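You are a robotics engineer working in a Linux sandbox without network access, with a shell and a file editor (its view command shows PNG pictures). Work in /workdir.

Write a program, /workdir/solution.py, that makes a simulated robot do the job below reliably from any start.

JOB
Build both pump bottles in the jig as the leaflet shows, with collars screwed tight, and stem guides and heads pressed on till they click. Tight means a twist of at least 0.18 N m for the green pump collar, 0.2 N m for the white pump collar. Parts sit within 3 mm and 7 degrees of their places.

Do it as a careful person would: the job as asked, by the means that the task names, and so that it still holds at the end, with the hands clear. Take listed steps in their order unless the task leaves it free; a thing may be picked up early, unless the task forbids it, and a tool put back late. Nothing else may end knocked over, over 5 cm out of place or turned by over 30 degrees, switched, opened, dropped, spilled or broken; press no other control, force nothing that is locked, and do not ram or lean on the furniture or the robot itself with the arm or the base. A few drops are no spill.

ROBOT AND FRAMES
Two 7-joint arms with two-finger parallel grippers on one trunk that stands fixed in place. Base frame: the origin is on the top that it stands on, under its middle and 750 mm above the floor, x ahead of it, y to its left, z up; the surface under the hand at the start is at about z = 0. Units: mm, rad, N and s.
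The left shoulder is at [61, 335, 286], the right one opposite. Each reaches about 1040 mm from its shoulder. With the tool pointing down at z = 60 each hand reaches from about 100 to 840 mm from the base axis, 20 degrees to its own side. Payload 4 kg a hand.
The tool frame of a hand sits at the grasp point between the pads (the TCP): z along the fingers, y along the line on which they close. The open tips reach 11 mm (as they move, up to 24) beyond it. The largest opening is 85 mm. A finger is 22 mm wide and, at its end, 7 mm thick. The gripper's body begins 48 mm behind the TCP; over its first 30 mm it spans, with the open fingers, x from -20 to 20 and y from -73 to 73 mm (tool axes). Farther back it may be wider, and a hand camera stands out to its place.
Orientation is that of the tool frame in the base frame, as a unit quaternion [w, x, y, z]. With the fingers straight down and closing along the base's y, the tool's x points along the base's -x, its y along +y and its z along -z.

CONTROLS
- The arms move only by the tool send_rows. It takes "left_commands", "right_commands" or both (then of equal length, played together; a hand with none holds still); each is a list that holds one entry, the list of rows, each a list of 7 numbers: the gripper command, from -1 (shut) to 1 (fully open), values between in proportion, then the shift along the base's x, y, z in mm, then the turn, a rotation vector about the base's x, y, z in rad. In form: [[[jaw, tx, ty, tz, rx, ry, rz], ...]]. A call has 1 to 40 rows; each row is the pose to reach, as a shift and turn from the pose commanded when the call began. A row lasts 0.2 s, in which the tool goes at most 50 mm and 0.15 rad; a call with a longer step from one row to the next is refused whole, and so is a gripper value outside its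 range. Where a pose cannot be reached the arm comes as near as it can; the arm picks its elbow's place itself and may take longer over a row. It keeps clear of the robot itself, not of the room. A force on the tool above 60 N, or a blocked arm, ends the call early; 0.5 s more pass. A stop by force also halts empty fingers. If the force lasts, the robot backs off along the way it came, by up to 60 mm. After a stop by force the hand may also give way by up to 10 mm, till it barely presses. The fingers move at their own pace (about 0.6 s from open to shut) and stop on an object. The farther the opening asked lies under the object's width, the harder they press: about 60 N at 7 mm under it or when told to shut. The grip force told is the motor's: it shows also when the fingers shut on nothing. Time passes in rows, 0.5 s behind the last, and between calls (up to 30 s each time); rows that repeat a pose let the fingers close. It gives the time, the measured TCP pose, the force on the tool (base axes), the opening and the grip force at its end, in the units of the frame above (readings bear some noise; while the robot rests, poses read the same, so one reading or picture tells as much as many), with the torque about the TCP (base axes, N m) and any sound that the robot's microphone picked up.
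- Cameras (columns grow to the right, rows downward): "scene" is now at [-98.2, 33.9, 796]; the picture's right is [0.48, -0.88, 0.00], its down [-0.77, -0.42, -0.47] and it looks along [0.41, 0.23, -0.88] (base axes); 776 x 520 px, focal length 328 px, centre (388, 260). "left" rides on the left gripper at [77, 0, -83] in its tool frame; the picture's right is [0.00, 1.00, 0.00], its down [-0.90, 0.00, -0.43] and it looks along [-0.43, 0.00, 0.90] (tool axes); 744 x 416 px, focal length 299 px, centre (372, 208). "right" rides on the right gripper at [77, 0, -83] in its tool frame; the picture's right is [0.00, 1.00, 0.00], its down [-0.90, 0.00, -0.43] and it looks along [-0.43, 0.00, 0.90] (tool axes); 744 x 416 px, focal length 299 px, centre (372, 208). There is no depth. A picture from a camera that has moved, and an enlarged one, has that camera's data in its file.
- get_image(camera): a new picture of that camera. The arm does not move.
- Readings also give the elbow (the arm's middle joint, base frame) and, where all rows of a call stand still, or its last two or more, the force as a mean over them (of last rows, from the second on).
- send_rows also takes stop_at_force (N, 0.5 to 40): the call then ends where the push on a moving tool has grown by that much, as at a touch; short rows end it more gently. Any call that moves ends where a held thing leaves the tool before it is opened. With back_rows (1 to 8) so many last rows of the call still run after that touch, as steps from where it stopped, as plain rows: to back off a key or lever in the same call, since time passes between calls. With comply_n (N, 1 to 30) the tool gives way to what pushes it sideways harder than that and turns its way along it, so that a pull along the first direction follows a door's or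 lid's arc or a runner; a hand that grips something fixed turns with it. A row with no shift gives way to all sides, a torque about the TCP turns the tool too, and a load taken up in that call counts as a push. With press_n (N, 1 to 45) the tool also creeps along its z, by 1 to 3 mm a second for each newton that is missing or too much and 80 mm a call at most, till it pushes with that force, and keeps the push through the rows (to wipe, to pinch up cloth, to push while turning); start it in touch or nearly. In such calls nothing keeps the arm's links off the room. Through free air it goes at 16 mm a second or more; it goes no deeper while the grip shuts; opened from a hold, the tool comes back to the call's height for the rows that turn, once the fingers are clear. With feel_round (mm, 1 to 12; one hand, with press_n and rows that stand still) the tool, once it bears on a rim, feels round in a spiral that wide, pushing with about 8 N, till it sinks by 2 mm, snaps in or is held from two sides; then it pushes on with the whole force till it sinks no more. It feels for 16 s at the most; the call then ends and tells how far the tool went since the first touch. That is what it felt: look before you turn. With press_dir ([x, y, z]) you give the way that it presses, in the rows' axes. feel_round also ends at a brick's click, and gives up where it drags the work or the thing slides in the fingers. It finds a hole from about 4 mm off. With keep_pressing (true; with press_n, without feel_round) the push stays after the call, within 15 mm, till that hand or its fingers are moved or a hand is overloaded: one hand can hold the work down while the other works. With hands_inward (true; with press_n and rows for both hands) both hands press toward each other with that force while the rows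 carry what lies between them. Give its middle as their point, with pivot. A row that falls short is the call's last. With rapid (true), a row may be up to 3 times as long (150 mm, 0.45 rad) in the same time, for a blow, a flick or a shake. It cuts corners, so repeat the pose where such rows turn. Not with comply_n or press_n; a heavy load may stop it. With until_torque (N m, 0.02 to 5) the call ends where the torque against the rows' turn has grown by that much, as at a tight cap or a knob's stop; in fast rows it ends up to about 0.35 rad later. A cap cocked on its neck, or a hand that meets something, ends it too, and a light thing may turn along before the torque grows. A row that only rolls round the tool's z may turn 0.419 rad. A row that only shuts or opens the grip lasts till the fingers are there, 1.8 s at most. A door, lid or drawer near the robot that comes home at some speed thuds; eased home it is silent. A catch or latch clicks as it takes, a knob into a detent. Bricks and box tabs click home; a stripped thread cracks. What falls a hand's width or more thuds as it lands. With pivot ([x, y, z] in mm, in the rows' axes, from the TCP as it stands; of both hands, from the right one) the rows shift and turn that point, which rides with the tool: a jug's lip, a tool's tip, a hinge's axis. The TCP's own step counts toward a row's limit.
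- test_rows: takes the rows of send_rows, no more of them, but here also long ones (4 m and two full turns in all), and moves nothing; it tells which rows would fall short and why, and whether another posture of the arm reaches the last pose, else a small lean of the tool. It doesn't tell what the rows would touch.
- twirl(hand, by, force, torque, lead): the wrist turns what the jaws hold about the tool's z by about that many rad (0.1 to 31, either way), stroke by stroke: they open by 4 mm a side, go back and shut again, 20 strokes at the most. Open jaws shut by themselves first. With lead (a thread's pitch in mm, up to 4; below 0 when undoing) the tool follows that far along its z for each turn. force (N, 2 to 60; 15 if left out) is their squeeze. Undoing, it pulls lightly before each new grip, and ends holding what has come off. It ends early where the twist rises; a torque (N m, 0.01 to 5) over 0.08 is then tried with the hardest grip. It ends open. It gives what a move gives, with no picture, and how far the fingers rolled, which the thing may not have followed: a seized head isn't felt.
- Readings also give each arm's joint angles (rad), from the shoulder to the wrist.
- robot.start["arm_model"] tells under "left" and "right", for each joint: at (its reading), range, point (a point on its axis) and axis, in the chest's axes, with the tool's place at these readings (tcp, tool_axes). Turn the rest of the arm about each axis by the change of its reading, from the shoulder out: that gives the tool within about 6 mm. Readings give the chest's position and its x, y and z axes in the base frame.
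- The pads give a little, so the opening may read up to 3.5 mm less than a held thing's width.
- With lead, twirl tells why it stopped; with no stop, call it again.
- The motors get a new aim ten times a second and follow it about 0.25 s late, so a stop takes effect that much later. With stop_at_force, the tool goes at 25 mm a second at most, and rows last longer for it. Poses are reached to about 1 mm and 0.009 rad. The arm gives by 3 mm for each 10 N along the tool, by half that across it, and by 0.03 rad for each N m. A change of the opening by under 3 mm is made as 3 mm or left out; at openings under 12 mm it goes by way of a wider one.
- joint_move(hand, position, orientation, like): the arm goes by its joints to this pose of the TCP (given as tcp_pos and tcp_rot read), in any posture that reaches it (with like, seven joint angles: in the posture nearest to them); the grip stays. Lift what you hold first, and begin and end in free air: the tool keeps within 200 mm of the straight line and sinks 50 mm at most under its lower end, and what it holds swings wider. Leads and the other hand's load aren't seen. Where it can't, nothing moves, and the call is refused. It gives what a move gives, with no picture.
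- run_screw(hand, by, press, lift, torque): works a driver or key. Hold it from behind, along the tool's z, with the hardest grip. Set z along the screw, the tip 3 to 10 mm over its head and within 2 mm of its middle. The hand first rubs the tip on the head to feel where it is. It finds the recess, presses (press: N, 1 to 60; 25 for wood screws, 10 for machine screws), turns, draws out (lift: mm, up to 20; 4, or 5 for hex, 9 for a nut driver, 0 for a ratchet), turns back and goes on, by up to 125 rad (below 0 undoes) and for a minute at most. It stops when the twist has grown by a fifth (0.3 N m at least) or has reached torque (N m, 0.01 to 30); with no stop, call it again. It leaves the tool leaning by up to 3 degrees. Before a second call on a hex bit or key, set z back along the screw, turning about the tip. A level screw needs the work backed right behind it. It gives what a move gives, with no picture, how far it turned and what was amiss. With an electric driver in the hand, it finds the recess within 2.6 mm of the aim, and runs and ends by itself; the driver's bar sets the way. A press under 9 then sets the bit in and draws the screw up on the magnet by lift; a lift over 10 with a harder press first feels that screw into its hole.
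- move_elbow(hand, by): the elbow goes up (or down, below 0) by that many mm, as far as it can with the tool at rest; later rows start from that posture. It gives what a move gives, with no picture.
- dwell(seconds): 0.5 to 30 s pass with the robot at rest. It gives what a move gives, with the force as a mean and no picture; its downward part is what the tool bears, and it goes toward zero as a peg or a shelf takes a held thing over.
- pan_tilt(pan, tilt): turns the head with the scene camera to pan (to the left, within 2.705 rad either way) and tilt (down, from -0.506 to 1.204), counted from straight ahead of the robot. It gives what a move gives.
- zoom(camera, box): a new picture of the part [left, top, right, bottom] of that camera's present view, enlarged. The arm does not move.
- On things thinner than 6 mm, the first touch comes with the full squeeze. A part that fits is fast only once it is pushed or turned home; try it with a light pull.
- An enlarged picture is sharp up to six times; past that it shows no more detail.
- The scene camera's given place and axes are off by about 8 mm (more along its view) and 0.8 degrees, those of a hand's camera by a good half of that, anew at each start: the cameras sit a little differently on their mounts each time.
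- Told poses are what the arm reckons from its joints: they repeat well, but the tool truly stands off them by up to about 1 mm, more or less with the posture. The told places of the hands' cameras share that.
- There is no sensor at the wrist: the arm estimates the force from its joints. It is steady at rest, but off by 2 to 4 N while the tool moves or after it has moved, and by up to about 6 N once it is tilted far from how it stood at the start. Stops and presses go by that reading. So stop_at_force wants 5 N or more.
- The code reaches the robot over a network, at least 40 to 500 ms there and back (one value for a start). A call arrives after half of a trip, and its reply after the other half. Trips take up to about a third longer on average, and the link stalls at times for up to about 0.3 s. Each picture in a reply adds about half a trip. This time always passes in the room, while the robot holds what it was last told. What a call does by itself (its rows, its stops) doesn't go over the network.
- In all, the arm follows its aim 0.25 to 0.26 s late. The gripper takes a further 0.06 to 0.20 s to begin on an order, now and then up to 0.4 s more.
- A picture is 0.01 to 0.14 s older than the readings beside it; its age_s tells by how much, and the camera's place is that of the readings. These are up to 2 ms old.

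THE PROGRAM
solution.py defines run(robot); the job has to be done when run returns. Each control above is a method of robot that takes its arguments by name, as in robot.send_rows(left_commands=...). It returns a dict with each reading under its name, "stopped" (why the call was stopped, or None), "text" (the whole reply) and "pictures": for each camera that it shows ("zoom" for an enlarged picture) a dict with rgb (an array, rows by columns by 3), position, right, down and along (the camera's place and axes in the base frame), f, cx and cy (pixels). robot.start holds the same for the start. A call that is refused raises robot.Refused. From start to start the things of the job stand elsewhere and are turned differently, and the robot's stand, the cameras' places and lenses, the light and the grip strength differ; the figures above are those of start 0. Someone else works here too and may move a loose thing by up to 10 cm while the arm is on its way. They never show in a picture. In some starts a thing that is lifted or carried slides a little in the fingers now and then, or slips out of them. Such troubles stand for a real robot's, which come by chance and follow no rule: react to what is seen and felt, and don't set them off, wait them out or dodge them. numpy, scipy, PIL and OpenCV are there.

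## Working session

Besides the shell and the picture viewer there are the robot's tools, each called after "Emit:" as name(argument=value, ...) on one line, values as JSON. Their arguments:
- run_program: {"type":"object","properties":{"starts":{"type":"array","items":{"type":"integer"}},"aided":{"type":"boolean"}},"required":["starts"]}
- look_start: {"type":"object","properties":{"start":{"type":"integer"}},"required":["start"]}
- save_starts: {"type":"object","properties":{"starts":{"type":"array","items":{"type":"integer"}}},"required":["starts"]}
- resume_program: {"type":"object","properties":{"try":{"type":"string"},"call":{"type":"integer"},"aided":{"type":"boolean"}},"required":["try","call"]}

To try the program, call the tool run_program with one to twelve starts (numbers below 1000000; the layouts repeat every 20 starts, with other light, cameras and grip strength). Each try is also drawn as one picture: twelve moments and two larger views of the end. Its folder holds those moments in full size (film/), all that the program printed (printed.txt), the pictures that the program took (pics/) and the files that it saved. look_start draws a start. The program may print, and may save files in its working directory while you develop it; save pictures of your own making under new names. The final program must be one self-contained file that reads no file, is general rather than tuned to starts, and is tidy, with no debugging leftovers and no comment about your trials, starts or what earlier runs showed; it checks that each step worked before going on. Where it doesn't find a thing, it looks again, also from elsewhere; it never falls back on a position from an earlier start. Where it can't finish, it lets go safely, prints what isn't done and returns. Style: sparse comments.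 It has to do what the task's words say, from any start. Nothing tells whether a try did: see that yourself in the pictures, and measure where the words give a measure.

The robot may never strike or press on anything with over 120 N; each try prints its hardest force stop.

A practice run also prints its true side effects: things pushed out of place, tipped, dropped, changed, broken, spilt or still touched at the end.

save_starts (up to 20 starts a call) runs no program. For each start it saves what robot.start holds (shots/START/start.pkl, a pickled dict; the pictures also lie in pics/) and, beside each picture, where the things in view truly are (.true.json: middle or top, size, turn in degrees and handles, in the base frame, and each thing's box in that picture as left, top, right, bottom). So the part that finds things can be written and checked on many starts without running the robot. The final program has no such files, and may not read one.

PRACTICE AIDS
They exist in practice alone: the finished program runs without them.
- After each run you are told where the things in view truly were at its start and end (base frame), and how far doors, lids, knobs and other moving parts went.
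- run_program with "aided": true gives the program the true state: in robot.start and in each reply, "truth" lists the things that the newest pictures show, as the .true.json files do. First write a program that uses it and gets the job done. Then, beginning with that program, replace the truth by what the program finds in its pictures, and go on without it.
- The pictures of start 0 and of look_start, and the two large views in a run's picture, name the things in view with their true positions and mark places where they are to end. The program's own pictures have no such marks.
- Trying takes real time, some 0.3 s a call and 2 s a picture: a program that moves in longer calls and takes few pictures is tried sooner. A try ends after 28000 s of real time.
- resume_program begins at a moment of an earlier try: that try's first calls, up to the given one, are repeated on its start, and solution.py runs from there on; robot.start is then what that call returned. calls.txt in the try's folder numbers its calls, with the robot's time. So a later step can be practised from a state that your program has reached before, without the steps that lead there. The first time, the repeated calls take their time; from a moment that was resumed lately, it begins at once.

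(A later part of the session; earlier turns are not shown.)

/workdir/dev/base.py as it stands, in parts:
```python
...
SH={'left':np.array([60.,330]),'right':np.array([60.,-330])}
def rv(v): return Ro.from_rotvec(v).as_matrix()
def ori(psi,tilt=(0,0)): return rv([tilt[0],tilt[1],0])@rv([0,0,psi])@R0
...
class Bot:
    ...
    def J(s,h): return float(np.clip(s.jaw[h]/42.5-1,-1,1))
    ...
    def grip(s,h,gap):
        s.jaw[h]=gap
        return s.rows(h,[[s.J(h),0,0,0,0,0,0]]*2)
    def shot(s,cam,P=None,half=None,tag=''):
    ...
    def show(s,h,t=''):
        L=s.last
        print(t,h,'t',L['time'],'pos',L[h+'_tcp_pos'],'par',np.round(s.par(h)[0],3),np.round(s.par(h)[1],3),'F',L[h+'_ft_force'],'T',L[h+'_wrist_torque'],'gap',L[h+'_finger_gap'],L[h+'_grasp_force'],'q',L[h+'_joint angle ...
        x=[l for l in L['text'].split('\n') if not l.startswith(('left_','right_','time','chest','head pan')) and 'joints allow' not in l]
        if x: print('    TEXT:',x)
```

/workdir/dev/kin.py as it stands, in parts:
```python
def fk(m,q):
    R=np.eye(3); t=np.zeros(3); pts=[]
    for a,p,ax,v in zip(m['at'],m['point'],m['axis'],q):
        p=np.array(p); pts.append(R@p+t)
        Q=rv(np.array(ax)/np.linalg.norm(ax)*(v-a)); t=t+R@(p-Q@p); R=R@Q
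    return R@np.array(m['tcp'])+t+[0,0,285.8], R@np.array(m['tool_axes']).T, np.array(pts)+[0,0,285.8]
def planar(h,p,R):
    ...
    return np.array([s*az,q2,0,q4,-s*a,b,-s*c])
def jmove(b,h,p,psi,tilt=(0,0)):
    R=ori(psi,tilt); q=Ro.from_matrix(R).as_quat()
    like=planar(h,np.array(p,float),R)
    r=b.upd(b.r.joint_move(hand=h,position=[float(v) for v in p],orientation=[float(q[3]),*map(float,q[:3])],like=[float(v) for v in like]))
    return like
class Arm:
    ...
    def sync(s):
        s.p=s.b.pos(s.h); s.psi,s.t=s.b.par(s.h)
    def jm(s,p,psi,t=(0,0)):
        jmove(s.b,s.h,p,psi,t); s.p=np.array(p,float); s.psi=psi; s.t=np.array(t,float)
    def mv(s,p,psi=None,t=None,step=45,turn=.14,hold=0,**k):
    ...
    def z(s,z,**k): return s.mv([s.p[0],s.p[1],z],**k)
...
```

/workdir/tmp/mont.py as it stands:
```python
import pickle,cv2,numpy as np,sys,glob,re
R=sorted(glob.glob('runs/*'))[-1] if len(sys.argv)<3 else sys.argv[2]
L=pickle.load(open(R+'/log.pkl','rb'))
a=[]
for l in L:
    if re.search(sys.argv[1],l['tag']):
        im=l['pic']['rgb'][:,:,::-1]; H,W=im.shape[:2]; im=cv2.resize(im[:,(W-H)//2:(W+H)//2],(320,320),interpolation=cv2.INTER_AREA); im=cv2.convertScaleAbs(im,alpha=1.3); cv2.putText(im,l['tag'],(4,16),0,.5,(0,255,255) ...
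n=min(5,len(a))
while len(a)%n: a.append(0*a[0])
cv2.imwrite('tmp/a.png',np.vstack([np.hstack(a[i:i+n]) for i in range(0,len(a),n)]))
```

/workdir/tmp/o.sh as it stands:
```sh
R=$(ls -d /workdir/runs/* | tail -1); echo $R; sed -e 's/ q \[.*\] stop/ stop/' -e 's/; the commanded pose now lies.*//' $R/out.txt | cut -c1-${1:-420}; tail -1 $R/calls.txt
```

View /workdir/tmp/a.png

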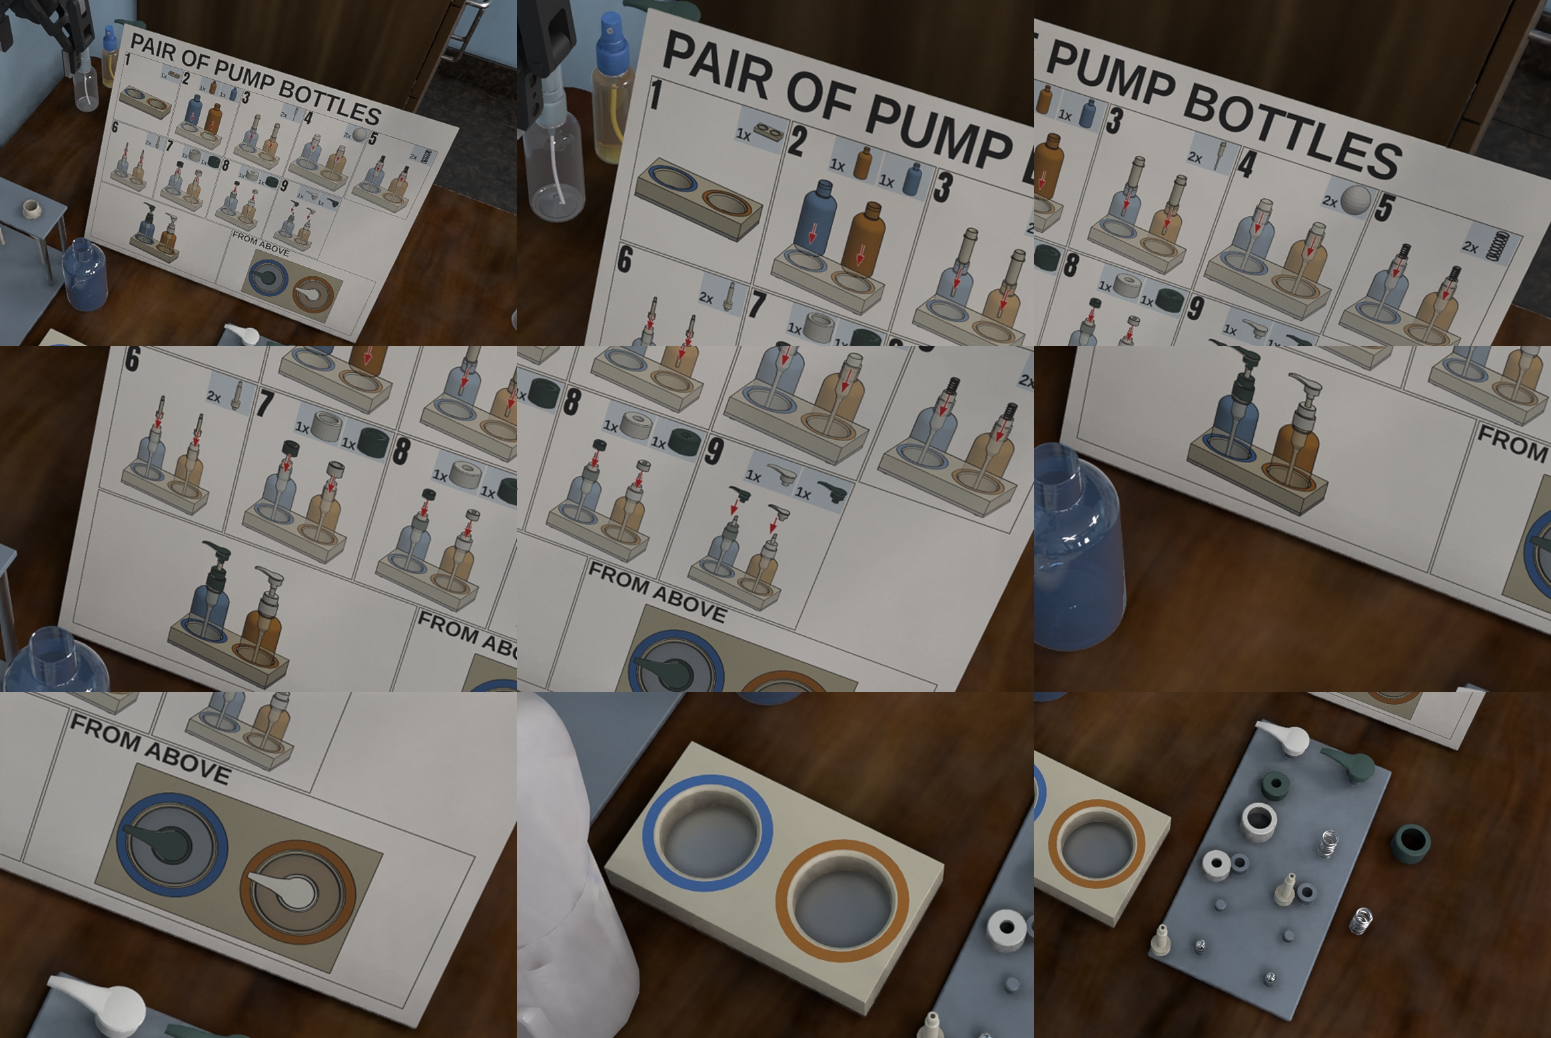

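```bash
cd /workdir; cat > tmp/rect.py <<'E'
import pickle,cv2,numpy as np,sys
def rect(pic,x0,x1,y0,y1,s,z=0):
    X,Y=np.meshgrid(np.arange(x1,x0,-s),np.arange(y1,y0,-s),indexing='ij')
    P=np.stack([X,Y,0*X+z],-1)-np.array(pic['position'])
    d=P@np.array(pic['along']); u=P@np.array(pic['right'])/d*pic['f']+pic['cx']-.5; v=P@np.array(pic['down'])/d*pic['f']+pic['cy']-.5
    return cv2.remap(np.array(pic['rgb'])[:,:,::-1].copy(),u.astype('f4'),v.astype('f4'),cv2.INTER_LINEAR)
a=[]
for i in range(20):
    st=pickle.load(open(f'shots/{i}/start.pkl','rb'))
    im=cv2.convertScaleAbs(rect(st['pictures']['scene'],100,750,-150,650,2.2),alpha=1.3)
    for x in (300,400,500,600,700):
        r=int((750-x)/2.2); cv2.line(im,(0,r),(400,r),(0,255,255) if x==500 else (0,130,130),1)
    cv2.putText(im,str(i),(4,20),0,.7,(0,255,0),2); a.append(im)
cv2.imwrite('tmp/a.png',np.vstack([np.hstack(a[i:i+5]) for i in range(0,20,5)]))
E
python tmp/rect.py
```

```text
(no output)
```

View /workdir/tmp/a.png

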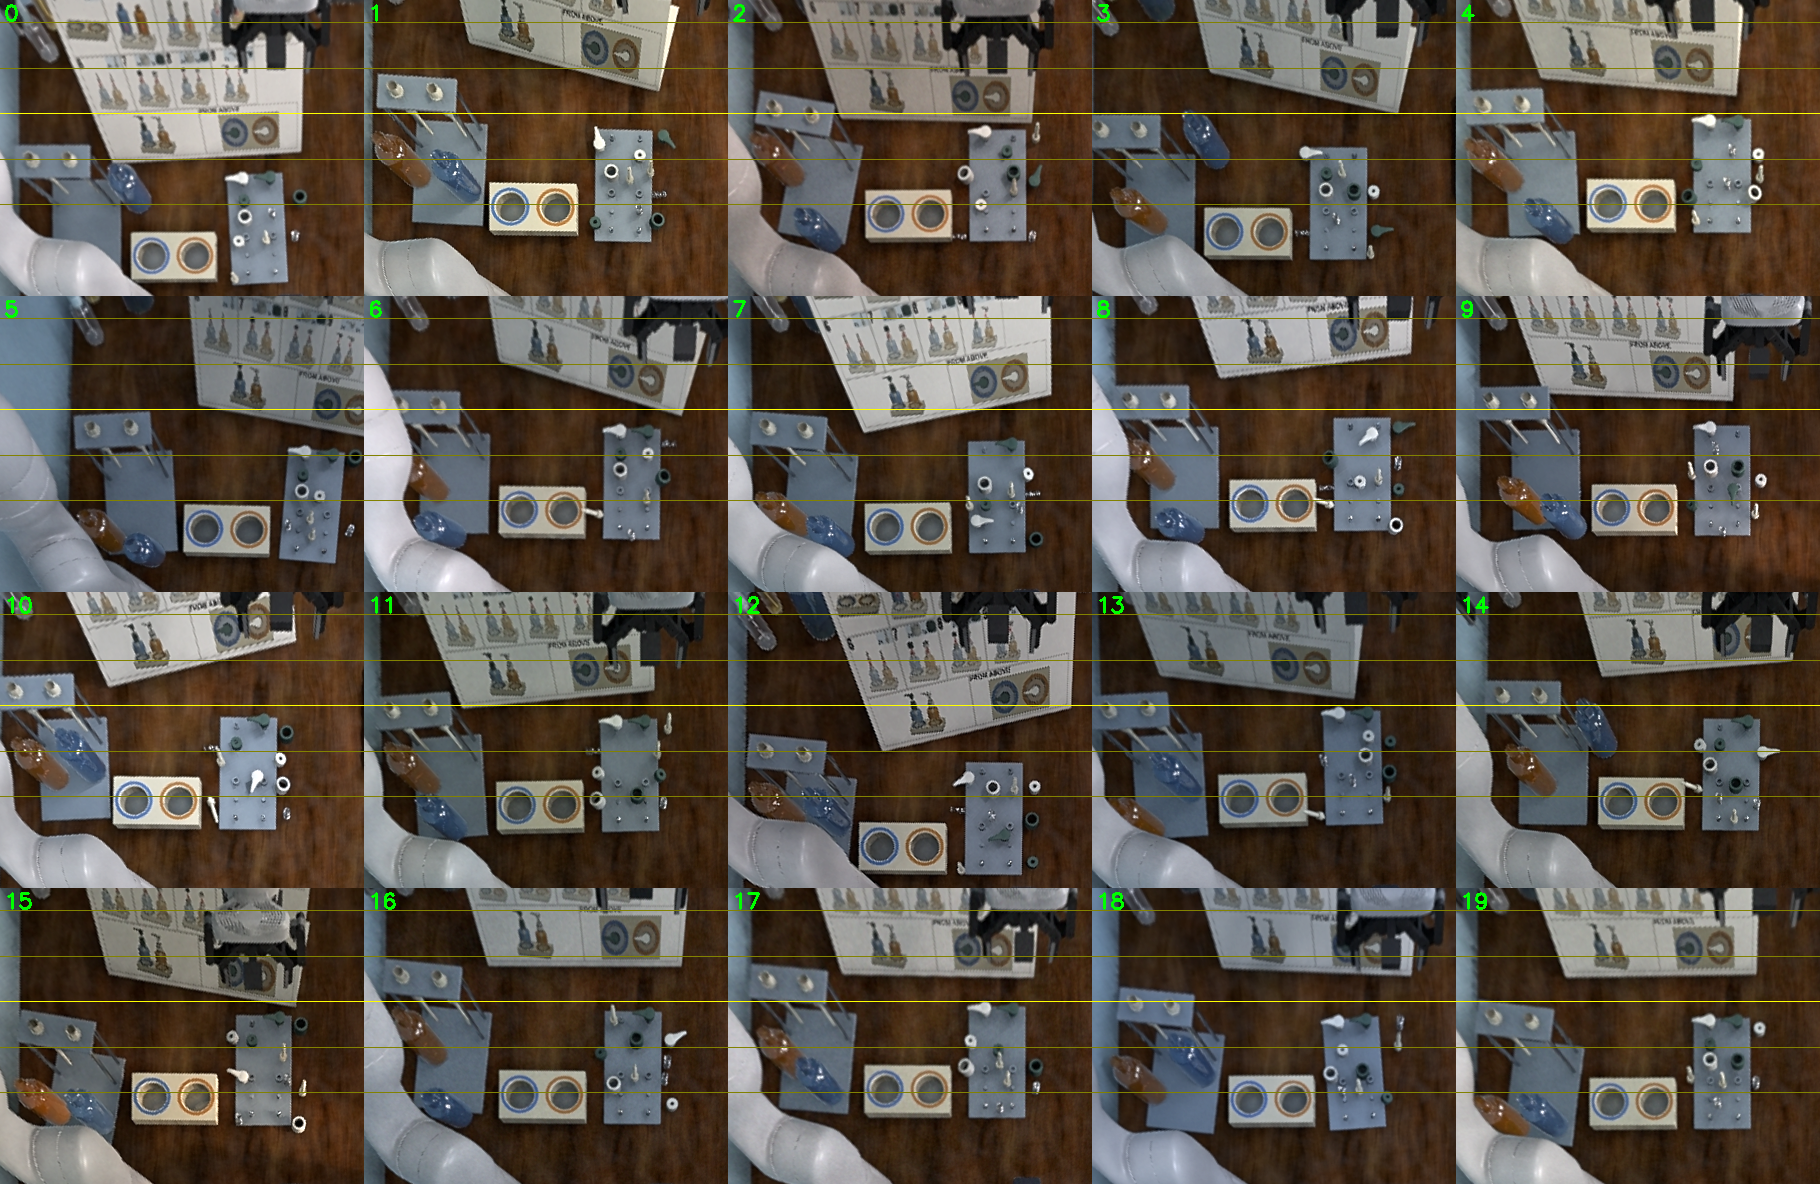

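```bash
cd /workdir; cat > dev/e6.py <<'E'
def go(b):
    h='left'; A=Arm(b,h); b.jaw[h]=38; b.jaw['right']=85
    S=np.array([277.8,297.]); A.p[:2]=S; A.t=np.zeros(2)
    def roll(h,d,dz=0,hold=0,**k):
        n=int(np.ceil(abs(d)/.41))
        rows=[[b.J(h),0,0,dz*i/n,0,0,d*i/n] for i in range(1,n+1)]
        r=b.rows(h,rows+rows[-1:]*hold,**k); b.show(h,'roll'); return r
    def tr(h):
        b.shot(h,[*S,130],35,'tw_'); print('   ',[(t['name'][-6:],t['yaw'],t['foot_top_z']) for t in b.lasttruth if any(n in t['name'] for n in('blue b','green pump c','jig'))])
    b.grip(h,0)
    for i in range(3):
        roll(h,-.25,press_n=45,keep_pressing=True,hold=5); tr(h)
    b.rows(h,[[b.J(h),0,0,.3*b.last['left_ft_force'][2],0,0,0]]); b.show(h,'ease')
    b.grip(h,45); A.sync(); A.z(230); b.grip(h,85)
    a=-.26; T=.873; u=np.array([np.sin(a),np.cos(a)])
    back=np.array([*(u*np.sin(T)),np.cos(T)]); tilt=T*np.array([-u[1],u[0]]); P=np.array([*S,68])+back*2
    A.jm(P+back*60+[0,0,30],-np.pi/2-a,tilt); b.show(h,'pre'); b.shot('scene',[*S,100],200,'sc'); b.shot(h,None,None,'hold')
    A.mv(P+back*60);A.mv(P,step=20); b.show(h,'at'); b.grip(h,0); b.show(h,'held'); b.shot('scene',[*S,100],200,'sc'); b.shot(h,None,None,'hold')
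    h='right'; B=Arm(b,h); b.grip(h,42); B.jm([*S,215],-1.2); b.show(h,'over'); B.z(144,step=20); b.show(h,'down'); b.grip(h,0); b.show(h,'grip'); b.shot('scene',[*S,100],250,'sc'); tr(h)
    roll(h,-.001,hold=5)
    for i in range(14):
        r=roll(h,-.07,hold=5); tr(h)
        if abs(r['right_wrist_torque'][2])>1.3: break
E
cat dev/base.py dev/kin.py dev/e6.py > solution.py
```

```text
(no output)
```

Emit:
resume_program(try="011_start19", call=115, aided=true)

```text
start 19: the program crashed; ended at 207 s after 12 calls; force stops 0; side effects: none; picture: runs/012_start19/film.png
truly, at the start (base frame, mm): empty blue bottle middle [238.0, 424.0, 67.0], turned -7.0 degrees; pump chamber middle [390.0, 478.0, 78.0], turned -7.0 degrees; valve ball middle [252.0, 85.0, 17.0], turned 0.0 degrees; pump spring middle [325.0, -14.0, 15.0], turned 59.0 degrees; pump piston middle [337.0, 127.0, 27.0], turned 39.0 degrees; empty brown bottle middle [234.0, 508.0, 67.0], turned -25.0 degrees; pump chamber middle [382.0, 408.0, 78.0], turned -7.0 degrees; valve ball middle [252.0, 25.0, 17.0], turned 0.0 degrees; pump spring middle [279.0, 69.0, 21.0], turned -128.0 degrees; pump piston middle [322.0, 58.0, 33.0], turned 148.0 degrees; green pump collar middle [372.0, 25.0, 15.0], turned 0.0 degrees; green stem guide middle [412.0, 85.0, 12.0], turned 0.0 degrees; green spout head middle [452.0, 37.0, 23.0], turned -90.0 degrees; white pump collar middle [372.0, 85.0, 15.0], turned 0.0 degrees; white stem guide middle [448.0, -23.0, 6.0], turned 114.0 degrees; white spout head middle [452.0, 97.0, 23.0], turned -90.0 degrees
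truly, at the end (base frame, mm): empty blue bottle middle [279.0, 297.0, 69.0], turned -82.0 degrees; pump chamber middle [390.0, 478.0, 78.0], turned -7.0 degrees; pump spring middle [325.0, -14.0, 15.0], turned 59.0 degrees; pump piston middle [337.0, 127.0, 27.0], turned 39.0 degrees; empty brown bottle middle [234.0, 507.0, 67.0], turned -25.0 degrees; pump chamber middle [279.0, 297.0, 79.0], turned -174.0 degrees; valve ball middle [252.0, 26.0, 17.0], turned 0.0 degrees; pump piston middle [279.0, 296.0, 140.0], turned 66.0 degrees; green pump collar middle [279.0, 297.0, 124.0], turned 60.0 degrees; green stem guide middle [412.0, 85.0, 12.0], turned 0.0 degrees; green spout head middle [452.0, 37.0, 23.0], turned -90.0 degrees; white pump collar middle [372.0, 85.0, 15.0], turned 0.0 degrees; white stem guide middle [448.0, -23.0, 6.0], turned 114.0 degrees; white spout head middle [452.0, 97.0, 23.0], turned -90.0 degrees; pump jig middle [278.0, 250.0, 16.0], turned -90.0 degrees; chamber board middle [311.0, 453.0, 64.0], turned -97.0 degrees
truly, parts that move: black spray button slides from 0 (shut) to 6 (open) mm: -0 at the start, -0 to -0 on the way, -0 at the end
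Traceback (most recent call last):
  File "solution.py", line 106, in run
    try: go(b)
         ~~^^^
  File "solution.py", line 128, in go
    A.jm(P+back*60+[0,0,30],-np.pi/2-a,tilt); b.show(h,'pre'); b.shot('scene',[*S,100],200,'sc'); b.shot(h,None,None,'hold')
                                                               ~~~~~~^^^^^^^^^^^^^^^^^^^^^^^^^^^
  File "solution.py", line 49, in shot
    if cam=='scene': c=s.r.start['pictures']['scene']; C=np.stack([c['right'],c['down'],c['along']],1); o=c['position']; f=c['f']; W,H=776,520
                       ~~~~~~~~~~~~~~~~~~~~~^^^^^^^^^
KeyError: 'scene'
```

```bash
cd /workdir; sh tmp/o.sh 330; python tmp/mont.py 'sc|hold'
```

```text
/workdir/runs/012_start19
roll left t 189.2 pos [280.0, 297.5, 142.6] par -3.848 [-0. -0.] F [-6.4, -2.3, 42.7] T [0.09, 0.08, 0.11] gap 29.1 56.4 stop None
    [('bottle', -74.0, [7.0, 129.0]), ('collar', 76.0, [114.0, 132.0]), ('mp jig', -90.0, [0.0, 32.0])]
roll left t 191.9 pos [280.2, 297.5, 141.3] par -4.095 [-0.  0.] F [-7.3, -3.7, 44.5] T [0.11, 0.28, 0.22] gap 29.1 56.7 stop None
    [('bottle', -80.0, [7.0, 129.0]), ('collar', 64.0, [114.0, 132.0]), ('mp jig', -90.0, [0.0, 32.0])]
roll left t 194.5 pos [280.0, 297.1, 138.9] par -4.344 [-0.  0.] F [-6.4, -3.7, 43.3] T [0.09, 0.16, 0.17] gap 29.1 56.6 stop None
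    [('bottle', -85.0, [7.0, 129.0]), ('collar', 57.0, [114.0, 132.0]), ('mp jig', -90.0, [0.0, 32.0])]
ease left t 196.0 pos [278.6, 297.1, 139.9] par -4.347 [-0. -0.] F [1.5, -3.5, 0.2] T [0.17, 0.02, 0.09] gap 29.1 56.5 stop None
pre left t 206.8 pos [265.8, 342.6, 137.7] par -1.311 [-0.85 -0.22] F [2.9, 0.3, 1.4] T [0.04, 0.17, -0.5] gap 84.8 0.0 stop None
127 206.8 s joint_moveTraceback (most recent call last):
  File "/workdir/tmp/mont.py", line 9, in <module>
    while len(a)%n: a.append(0*a[0])
          ~~~~~~^~
ZeroDivisionError: integer modulo by zero
```

```bash
cd /workdir; python - <<'E'
s=open('dev/base.py').read()
s=s.replace("if cam=='scene': c=s.r.start['pictures']['scene'];","if cam=='scene':\n                if not hasattr(s,'sc'): s.sc=s.r.get_image(camera='scene')['pictures']['scene']\n                c=s.sc;")
open('dev/base.py','w').write(s)
s=open('dev/e6.py').read()
i=s.index("    b.grip(h,0)\n    for i"); j=s.index("    a=-.26")
s=s[:i]+"    b.jaw[h]=85; A.sync()\n"+s[j:]
s=s.replace("A.jm(P+back*60+[0,0,30],-np.pi/2-a,tilt);","")
s=s.replace("     b.show(h,'pre')","    b.show(h,'pre')")
open('dev/e6.py','w').write(s)
E
cat dev/base.py dev/kin.py dev/e6.py > solution.py; python -m py_compile solution.py; tail -12 solution.py
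```

```text
    def tr(h):
        b.shot(h,[*S,130],35,'tw_'); print('   ',[(t['name'][-6:],t['yaw'],t['foot_top_z']) for t in b.lasttruth if any(n in t['name'] for n in('blue b','green pump c','jig'))])
    b.jaw[h]=85; A.sync()
    a=-.26; T=.873; u=np.array([np.sin(a),np.cos(a)])
    back=np.array([*(u*np.sin(T)),np.cos(T)]); tilt=T*np.array([-u[1],u[0]]); P=np.array([*S,68])+back*2
    b.show(h,'pre'); b.shot('scene',[*S,100],200,'sc'); b.shot(h,None,None,'hold')
    A.mv(P+back*60);A.mv(P,step=20); b.show(h,'at'); b.grip(h,0); b.show(h,'held'); b.shot('scene',[*S,100],200,'sc'); b.shot(h,None,None,'hold')
    h='right'; B=Arm(b,h); b.grip(h,42); B.jm([*S,215],-1.2); b.show(h,'over'); B.z(144,step=20); b.show(h,'down'); b.grip(h,0); b.show(h,'grip'); b.shot('scene',[*S,100],250,'sc'); tr(h)
    roll(h,-.001,hold=5)
    for i in range(14):
        r=roll(h,-.07,hold=5); tr(h)
        if abs(r['right_wrist_torque'][2])>1.3: break
```

Emit:
resume_program(try="012_start19", call=127, aided=true)

```text
start 19: the program ran to its end; ended at 262 s after 43 calls; force stops 0; side effects: green pump bottle is still touched; green pump collar is still touched; picture: runs/013_start19/film.png
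truly, at the start (base frame, mm): empty blue bottle middle [238.0, 424.0, 67.0], turned -7.0 degrees; pump chamber middle [390.0, 478.0, 78.0], turned -7.0 degrees; valve ball middle [252.0, 85.0, 17.0], turned 0.0 degrees; pump spring middle [325.0, -14.0, 15.0], turned 59.0 degrees; pump piston middle [337.0, 127.0, 27.0], turned 39.0 degrees; empty brown bottle middle [234.0, 508.0, 67.0], turned -25.0 degrees; pump chamber middle [382.0, 408.0, 78.0], turned -7.0 degrees; valve ball middle [252.0, 25.0, 17.0], turned 0.0 degrees; pump spring middle [279.0, 69.0, 21.0], turned -128.0 degrees; pump piston middle [322.0, 58.0, 33.0], turned 148.0 degrees; green pump collar middle [372.0, 25.0, 15.0], turned 0.0 degrees; green stem guide middle [412.0, 85.0, 12.0], turned 0.0 degrees; green spout head middle [452.0, 37.0, 23.0], turned -90.0 degrees; white pump collar middle [372.0, 85.0, 15.0], turned 0.0 degrees; white stem guide middle [448.0, -23.0, 6.0], turned 114.0 degrees; white spout head middle [452.0, 97.0, 23.0], turned -90.0 degrees
truly, at the end (base frame, mm): empty blue bottle middle [280.0, 283.0, 75.0], turned -89.0 degrees; pump chamber middle [390.0, 478.0, 78.0], turned -7.0 degrees; pump spring middle [325.0, -14.0, 15.0], turned 59.0 degrees; pump piston middle [337.0, 127.0, 27.0], turned 39.0 degrees; empty brown bottle middle [234.0, 507.0, 67.0], turned -25.0 degrees; pump chamber middle [280.0, 280.0, 85.0], turned 178.0 degrees; valve ball middle [252.0, 26.0, 17.0], turned 0.0 degrees; pump piston middle [279.0, 268.0, 145.0], turned 58.0 degrees; green pump collar middle [279.0, 272.0, 129.0], turned 52.0 degrees; green stem guide middle [412.0, 85.0, 12.0], turned 0.0 degrees; green spout head middle [452.0, 37.0, 23.0], turned -90.0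 degrees; white pump collar middle [372.0, 85.0, 15.0], turned 0.0 degrees; white stem guide middle [448.0, -23.0, 6.0], turned 114.0 degrees; white spout head middle [452.0, 97.0, 23.0], turned -90.0 degrees; pump jig middle [281.0, 245.0, 16.0], turned -91.0 degrees; chamber board middle [311.0, 453.0, 64.0], turned -97.0 degrees
truly, parts that move: black spray button slides from 0 (shut) to 6 (open) mm: -0 at the start, -0 to -0 on the way, -0 at the end
```

```bash
cd /workdir; sh tmp/o.sh 330; python tmp/mont.py 'sc|hold'
```

```text
/workdir/runs/013_start19
pre left t 206.8 pos [265.9, 342.7, 137.7] par -1.314 [-0.85 -0.22] F [2.9, 0.3, 1.4] T [0.04, 0.17, -0.5] gap 84.8 0.0 stop None
at left t 210.6 pos [272.6, 331.5, 96.4] par -1.321 [-0.83 -0.23] F [2.4, 0.0, 0.5] T [0.05, 0.19, -0.34] gap 84.8 0.1 stop stopped in row 3 (left hand): the arm was blocked (upper arm on something outside); the commanded pose is now the measured one
    TEXT: ['the left upper arm leant on something, up to 54 N', 'hardest press of base, trunk or arm so far: 53 N', 'stops so far: 1', 'stopped in row 3 (left hand): the arm was blocked (upper arm on something outside); the commanded pose is now the measured one']
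held left t 212.3 pos [272.4, 336.8, 96.9] par -1.315 [-0.82 -0.24] F [0.3, 9.1, 6.5] T [0.08, 0.13, -0.24] gap 0.0 46.6 stop None
    TEXT: ['the left upper arm leant on something, up to 8 N', 'hardest press of base, trunk or arm so far: 53 N', 'stops so far: 1']
over right t 221.0 pos [277.4, 297.5, 215.1] par -1.198 [0. 0.] F [2.4, 0.3, -0.4] T [-0.08, 0.1, -0.19] gap 41.6 0.1 stop None
    TEXT: ['hardest press of base, trunk or arm so far: 53 N', 'stops so far: 1']
down right t 222.7 pos [277.7, 297.5, 144.1] par -1.198 [0. 0.] F [1.6, -0.5, 0.2] T [0.13, 0.23, -0.08] gap 41.6 0.0 stop None
    TEXT: ['hardest press of base, trunk or arm so far: 53 N', 'stops so far: 1']
grip right t 224.3 pos [274.9, 299.1, 146.5] par -1.194 [0.01 0.  ] F [-1.4, 1.7, 0.5] T [0.25, 0.16, -0.17] gap 0.0 46.3 stop None
    TEXT: ['the left upper arm leant on something, up to 4 N', 'hardest press of base, trunk or arm so far: 53 N', 'stops so far: 1']
    [('bottle', -89.0, [7.0, 138.0]), ('collar', 52.0, [114.0, 140.0]), ('mp jig', -91.0, [0.0, 32.0])]
roll right t 227.1 pos [275.3, 299.2, 146.6] par -1.194 [0.01 0.  ] F [-1.2, 1.3, 1.1] T [0.21, 0.17, -0.17] gap 0.0 47.3 stop None
    TEXT: ['hardest press of base, trunk or arm so far: 53 N', 'stops so far: 1']
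roll right t 229.1 pos [275.4, 299.0, 146.7] par -1.265 [ 0.01 -0.  ] F [-0.6, 2.4, 0.2] T [0.28, 0.24, -0.19] gap 0.0 47.2 stop None
    TEXT: ['hardest press of base, trunk or arm so far: 53 N', 'stops so far: 1']
    [('bottle', -90.0, [7.0, 138.0]), ('collar', 51.0, [114.0, 140.0]), ('mp jig', -91.0, [0.0, 32.0])]
roll right t 231.6 pos [276.5, 299.2, 145.7] par -1.34 [0.01 0.  ] F [1.0, 1.3, -0.6] T [0.03, -0.04, -0.15] gap 0.0 44.0 stop stopped in row 5 (right hand): the held thing left the tool; the commanded pose is now the measured one
    TEXT: ['hardest press of base, trunk or arm so far: 53 N', 'stops so far: 1', 'stopped in row 5 (right hand): the held thing left the tool; the commanded pose is now the measured one']
    [('bottle', -90.0, [8.0, 138.0]), ('collar', 51.0, [114.0, 140.0]), ('mp jig', -91.0, [0.0, 32.0])]
roll right t 234.1 pos [276.8, 299.6, 145.9] par -1.408 [0.01 0.  ] F [2.7, 2.3, -0.7] T [-0.17, 0.06, -0.25] gap 0.0 46.4 stop None
    TEXT: ['hardest press of base, trunk or arm so far: 53 N', 'stops so far: 1']
    [('bottle', -90.0, [8.0, 138.0]), ('collar', 51.0, [115.0, 140.0]), ('mp jig', -91.0, [0.0, 32.0])]
roll right t 236.6 pos [276.6, 299.3, 146.2] par -1.479 [ 0.01 -0.  ] F [3.0, 0.0, 2.6] T [0.21, 0.42, -0.21] gap 0.0 44.2 stop None
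    TEXT: ['hardest press of base, trunk or arm so far: 53 N', 'stops so far: 1']
    [('bottle', -90.0, [8.0, 138.0]), ('collar', 51.0, [115.0, 140.0]), ('mp jig', -91.0, [0.0, 32.0])]
roll right t 239.1 pos [276.7, 299.4, 145.8] par -1.551 [0.01 0.01] F [1.9, 0.0, 2.5] T [0.34, 0.26, -0.09] gap 0.0 43.3 stop None
    TEXT: ['hardest press of base, trunk or arm so far: 53 N', 'stops so far: 1']
    [('bottle', -90.0, [8.0, 139.0]), ('collar', 51.0, [115.0, 141.0]), ('mp jig', -91.0, [0.0, 32.0])]
roll right t 241.6 pos [276.6, 299.5, 146.0] par -1.619 [0. 0.] F [3.0, 0.9, 1.1] T [0.28, 0.04, -0.1] gap 0.0 43.6 stop None
    TEXT: ['hardest press of base, trunk or arm so far: 53 N', 'stops so far: 1']
    [('bottle', -90.0, [8.0, 139.0]), ('collar', 51.0, [115.0, 141.0]), ('mp jig', -91.0, [0.0, 32.0])]
roll right t 244.0 pos [276.3, 299.4, 146.1] par -1.687 [0.01 0.  ] F [2.2, 0.3, 1.8] T [0.15, 0.46, 0.05] gap 0.0 43.1 stop None
    TEXT: ['hardest press of base, trunk or arm so far: 53 N', 'stops so far: 1']
    [('bottle', -90.0, [8.0, 139.0]), ('collar', 51.0, [115.0, 141.0]), ('mp jig', -91.0, [0.0, 32.0])]
roll right t 246.4 pos [276.6, 299.6, 146.0] par -1.755 [0.01 0.  ] F [2.3, -1.5, 0.4] T [0.49, 0.14, 0.01] gap 0.0 42.9 stop None
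    TEXT: ['hardest press of base, trunk or arm so far: 53 N', 'stops so far: 1']
    [('bottle', -90.0, [8.0, 139.0]), ('collar', 51.0, [115.0, 141.0]), ('mp jig', -91.0, [0.0, 32.0])]
roll right t 248.9 pos [276.6, 299.7, 146.4] par -1.829 [ 0.01 -0.  ] F [3.7, 0.1, 1.2] T [0.31, 0.17, -0.02] gap 0.0 43.5 stop None
    TEXT: ['hardest press of base, trunk or arm so far: 53 N', 'stops so far: 1']
    [('bottle', -90.0, [8.0, 140.0]), ('collar', 51.0, [115.0, 141.0]), ('mp jig', -91.0, [0.0, 32.0])]
roll right t 251.4 pos [276.9, 299.5, 146.4] par -1.897 [ 0.01 -0.  ] F [3.2, 1.3, 2.8] T [0.25, 0.04, -0.18] gap 0.0 44.0 stop None
    TEXT: ['hardest press of base, trunk or arm so far: 53 N', 'stops so far: 1']
    [('bottle', -90.0, [8.0, 140.0]), ('collar', 51.0, [115.0, 141.0]), ('mp jig', -91.0, [0.0, 32.0])]
roll right t 253.8 pos [277.0, 299.3, 146.1] par -1.967 [ 0.01 -0.01] F [2.5, 1.4, 1.9] T [0.17, 0.04, -0.19] gap 0.0 43.5 stop None
    TEXT: ['hardest press of base, trunk or arm so far: 53 N', 'stops so far: 1']
    [('bottle', -90.0, [8.0, 140.0]), ('collar', 51.0, [115.0, 141.0]), ('mp jig', -91.0, [0.0, 32.0])]
roll right t 256.2 pos [276.9, 299.2, 146.0] par -2.041 [ 0.01 -0.01] F [2.1, 2.6, 1.4] T [0.09, -0.06, -0.1] gap 0.0 43.8 stop None
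    TEXT: ['hardest press of base, trunk or arm so far: 53 N', 'stops so far: 1']
    [('bottle', -90.0, [8.0, 140.0]), ('collar', 52.0, [115.0, 141.0]), ('mp jig', -91.0, [0.0, 32.0])]
roll right t 258.6 pos [276.7, 299.2, 145.9] par -2.109 [ 0.01 -0.01] F [2.8, 2.7, 0.4] T [0.16, 0.06, -0.04] gap 0.0 43.6 stop None
    TEXT: ['hardest press of base, trunk or arm so far: 53 N', 'stops so far: 1']
    [('bottle', -89.0, [8.0, 141.0]), ('collar', 52.0, [116.0, 142.0]), ('mp jig', -91.0, [0.0, 32.0])]
roll right t 261.1 pos [276.4, 299.3, 146.0] par -2.179 [ 0.01 -0.  ] F [1.2, -0.9, 0.7] T [0.37, 0.01, -0.01] gap 0.0 43.7 stop None
    TEXT: ['hardest press of base, trunk or arm so far: 53 N', 'stops so far: 1']
    [('bottle', -89.0, [9.0, 141.0]), ('collar', 52.0, [116.0, 142.0]), ('mp jig', -91.0, [0.0, 32.0])]
170 261.4 s zoom
```

View /workdir/tmp/a.png

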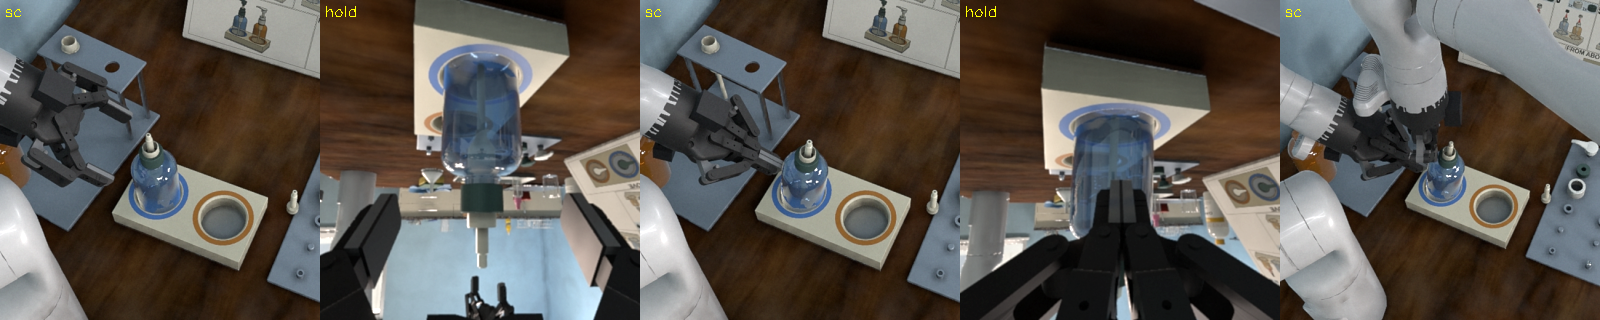

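```bash
cd /workdir
cat >> dev/kin.py <<'E'
def ik(h,p,R,sw=0):
    S=np.array([*SH[h],285.8]); w=p-309.5*R[:,2]-S; d=np.linalg.norm(w); u=w/d
    a=(d*d+420.8**2-314.4**2)/2/d; rho=np.sqrt(max(420.8**2-a*a,0))
    side=np.cross([0,0,1],u); side/=np.linalg.norm(side); up=np.cross(u,side)
    e=a*u+rho*(np.cos(sw)*up+np.sin(sw)*side)
    az=np.arctan2(e[1],e[0]); q2=np.arccos(e[2]/np.linalg.norm(e)); az0=np.arctan2(u[1],u[0])
    if np.cos(az-az0)<-.3: az-=np.sign(az)*np.pi; q2=-q2
    F=rv([0,0,az])@rv([0,q2,0]); f=F.T@(w-e); q3=np.arctan2(f[1],f[0]); q4=np.arccos(f[2]/np.linalg.norm(f))
    M=(F@rv([0,0,q3])@rv([0,q4,0])).T@R@rv([0,0,np.pi])
    a,b,c=Ro.from_matrix(M).as_euler('ZYZ')
    if abs(a)>2.2: a,b,c=a-np.sign(a)*np.pi,-b,c-np.sign(c)*np.pi
    s=1 if h=='right' else -1
    return np.array([s*az,q2,-s*q3,q4,-s*a,b,-s*c]),S+e,S+w
E
cat > tmp/t.py <<'E'
exec(open('dev/base.py').read()); exec(open('dev/kin.py').read())
st=pickle.load(open('shots/19/start.pkl','rb'))
for h in SH:
    m=st['arm_model'][h]; print(h,np.array(m['range']).T, np.array(m['axis']).round(2).tolist())
    for sw in (0,.5,-.5):
        p=np.array([280,297,68.]); R=ori(-np.pi/2,(-.8,0)) if h=='left' else ori(-1,(.3,.1))
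        q,E,W=ik(h,p,R,sw); P,Rr,pts=fk(m,q); print(q,P,Ro.from_matrix(Rr@R.T).magnitude().round(3),E,pts[3])
E
python tmp/t.py
```

```text
left [[-3.05 -2.2  -3.05  0.03 -3.05 -2.04 -3.05]
 [ 3.05  2.2   3.05  2.53  3.05  2.04  3.05]] [[0.0, 0.0, -1.0], [0.1, 0.99, 0.0], [0.32, -0.03, 0.95], [-0.49, 0.85, 0.2], [0.8, 0.53, -0.29], [-0.55, 0.84, -0.0], [0.0, 0.0, -1.0]]Traceback (most recent call last):
  File "/workdir/tmp/t.py", line 7, in <module>
    q,E,W=ik(h,p,R,sw); P,Rr,pts=fk(m,q); print(q,P,Ro.from_matrix(Rr@R.T).magnitude().round(3),E,pts[3])
                                                    ^^^^^^^^^^^^^^^^^^^^^^^^^^^^^^^^^^^^^^^^
AttributeError: 'float' object has no attribute 'round'
```

```bash
cd /workdir; sed -i 's/Ro.from_matrix(Rr@R.T).magnitude().round(3)/round(Ro.from_matrix(Rr@R.T).magnitude(),3)/' tmp/t.py; python tmp/t.py
```

```text
left [[-3.05 -2.2  -3.05  0.03 -3.05 -2.04 -3.05]
 [ 3.05  2.2   3.05  2.53  3.05  2.04  3.05]] [[0.0, 0.0, -1.0], [0.1, 0.99, 0.0], [0.32, -0.03, 0.95], [-0.49, 0.85, 0.2], [0.8, 0.53, -0.29], [-0.55, 0.84, -0.0], [0.0, 0.0, -1.0]]
[-0.71  0.74 -0.    2.38 -0.84  0.82 -0.03] [281.01 296.2   68.04] 0.0 [274.06 513.92 597.93] [270.56 518.03 597.96]
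[-1.2   0.86 -0.68  2.38 -0.28  0.54 -0.71] [276.66 292.63  74.33] 0.0 [175.66 628.   559.47] [168.39 628.08 562.51]
[-0.22  0.86  0.68  2.38 -1.04  1.23  0.32] [285.02 299.98  61.82] 0.0 [372.02 399.46 559.47] [373.09 406.68 556.48]
right [[-3.05 -2.2  -3.05  0.03 -3.05 -2.04 -3.05]
 [ 3.05  2.2   3.05  2.53  3.05  2.04  3.05]] [[0.0, 0.0, 1.0], [-0.72, 0.69, 0.0], [-0.24, -0.24, -0.94], [-0.72, 0.7, -0.0], [-0.69, -0.71, 0.1], [-0.72, 0.7, -0.0], [-0.0, -0.0, 1.0]]
[ 1.13  0.92 -0.    1.27 -0.32  0.75  1.22] [278.77 297.5   68.01] 0.0 [201.29 -27.77 542.25] [206.13 -30.02 542.25]
[ 1.43  0.99  0.6   1.27 -0.93  0.95  1.58] [281.66 300.9   61.98] 0.0 [110.8   18.2  516.55] [117.52  19.24 513.52]
[ 0.84  0.99 -0.6   1.27  0.41  0.77  0.73] [277.84 293.15  74.05] 0.0 [294.6  -67.73 516.55] [298.07 -73.51 519.62]
```

```bash
cd /workdir; python - <<'E'
s=open('dev/kin.py').read()
s=s.replace("def jmove(b,h,p,psi,tilt=(0,0)):","def jmove(b,h,p,psi,tilt=(0,0),sw=0):").replace("like=planar(h,np.array(p,float),R)","like=ik(h,np.array(p,float),R,sw)[0]")
s=s.replace("def jm(s,p,psi,t=(0,0)):\n        jmove(s.b,s.h,p,psi,t)","def jm(s,p,psi,t=(0,0),sw=0):\n        jmove(s.b,s.h,p,psi,t,sw)")
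open('dev/kin.py','w').write(s)
s=open('dev/base.py').read()
s=s.replace("'q',L[h+'_joint angles'],'stop'","'E',np.round(L[h+'_elbow']),'q',L[h+'_joint angles'],'stop'")
open('dev/base.py','w').write(s)
E
cat > dev/e6.py <<'E'
def go(b):
    h='left'; A=Arm(b,h); b.jaw[h]=85; b.jaw['right']=85
    S=np.array([277.8,297.])
    def roll(h,d,dz=0,hold=0,**k):
        n=int(np.ceil(abs(d)/.41))
        rows=[[b.J(h),0,0,dz*i/n,0,0,d*i/n] for i in range(1,n+1)]
        r=b.rows(h,rows+rows[-1:]*hold,**k); b.show(h,'roll'); return r
    def tr(h):
        b.shot(h,[*S,130],35,'tw_'); print('   ',[(t['name'][-6:],t['yaw'],t['foot_top_z']) for t in b.lasttruth if any(n in t['name'] for n in('blue b','green pump c','jig'))], b.last['left_wrist_torque'],b.last['left_ft_force'])
    a=-.15; T=.83; u=np.array([np.sin(a),np.cos(a)])
    back=np.array([*(u*np.sin(T)),np.cos(T)]); tilt=T*np.array([-u[1],u[0]]); P=np.array([*S,68])+back*2
    A.jm(P+back*55,-np.pi/2-a,tilt,-.45); b.show(h,'pre')
    r=A.mv(P,step=20); b.show(h,'at')
    if r['stopped']: return
    b.grip(h,0); b.show(h,'held'); b.shot('scene',[*S,100],200,'sc'); b.shot(h,None,None,'hold')
    h='right'; B=Arm(b,h); b.grip(h,42); B.jm([*S,215],-1.2); b.show(h,'over'); B.z(144,step=20); b.show(h,'down'); b.grip(h,0); b.show(h,'grip'); b.shot('scene',[*S,100],250,'sc'); tr(h)
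    if b.last['right_finger_gap']<25: return
    roll(h,-.001,hold=5)
    for i in range(12):
        r=roll(h,-.09,hold=5); tr(h)
        if abs(r['right_wrist_torque'][2])>1.3: break
E
cat dev/base.py dev/kin.py dev/e6.py > solution.py; python -m py_compile solution.py
```

```text
(no output)
```

Emit:
resume_program(try="012_start19", call=127, aided=true)

```text
start 19: the program ran to its end; ended at 259 s after 37 calls; force stops 0; side effects: green pump bottle is still touched; green pump collar is still touched; picture: runs/014_start19/film.png
truly, at the start (base frame, mm): empty blue bottle middle [238.0, 424.0, 67.0], turned -7.0 degrees; pump chamber middle [390.0, 478.0, 78.0], turned -7.0 degrees; valve ball middle [252.0, 85.0, 17.0], turned 0.0 degrees; pump spring middle [325.0, -14.0, 15.0], turned 59.0 degrees; pump piston middle [337.0, 127.0, 27.0], turned 39.0 degrees; empty brown bottle middle [234.0, 508.0, 67.0], turned -25.0 degrees; pump chamber middle [382.0, 408.0, 78.0], turned -7.0 degrees; valve ball middle [252.0, 25.0, 17.0], turned 0.0 degrees; pump spring middle [279.0, 69.0, 21.0], turned -128.0 degrees; pump piston middle [322.0, 58.0, 33.0], turned 148.0 degrees; green pump collar middle [372.0, 25.0, 15.0], turned 0.0 degrees; green stem guide middle [412.0, 85.0, 12.0], turned 0.0 degrees; green spout head middle [452.0, 37.0, 23.0], turned -90.0 degrees; white pump collar middle [372.0, 85.0, 15.0], turned 0.0 degrees; white stem guide middle [448.0, -23.0, 6.0], turned 114.0 degrees; white spout head middle [452.0, 97.0, 23.0], turned -90.0 degrees
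truly, at the end (base frame, mm): empty blue bottle middle [277.0, 297.0, 69.0], turned -84.0 degrees; pump chamber middle [390.0, 478.0, 78.0], turned -7.0 degrees; pump spring middle [325.0, -14.0, 15.0], turned 59.0 degrees; pump piston middle [337.0, 127.0, 27.0], turned 39.0 degrees; empty brown bottle middle [234.0, 507.0, 67.0], turned -25.0 degrees; pump chamber middle [277.0, 297.0, 79.0], turned -177.0 degrees; pump piston middle [277.0, 297.0, 140.0], turned 63.0 degrees; green pump collar middle [277.0, 297.0, 124.0], turned 56.0 degrees; green stem guide middle [412.0, 85.0, 12.0], turned 0.0 degrees; green spout head middle [452.0, 37.0, 23.0], turned -90.0 degrees; white pump collar middle [372.0, 85.0, 15.0], turned 0.0 degrees; white stem guide middle [448.0, -23.0, 6.0], turned 114.0 degrees; white spout head middle [452.0, 97.0, 23.0], turned -90.0 degrees; pump jig middle [278.0, 250.0, 16.0], turned -90.0 degrees; chamber board middle [311.0, 453.0, 64.0], turned -97.0 degrees; pump parts board middle [352.0, 60.0, 10.0], turned -90.0 degrees
```

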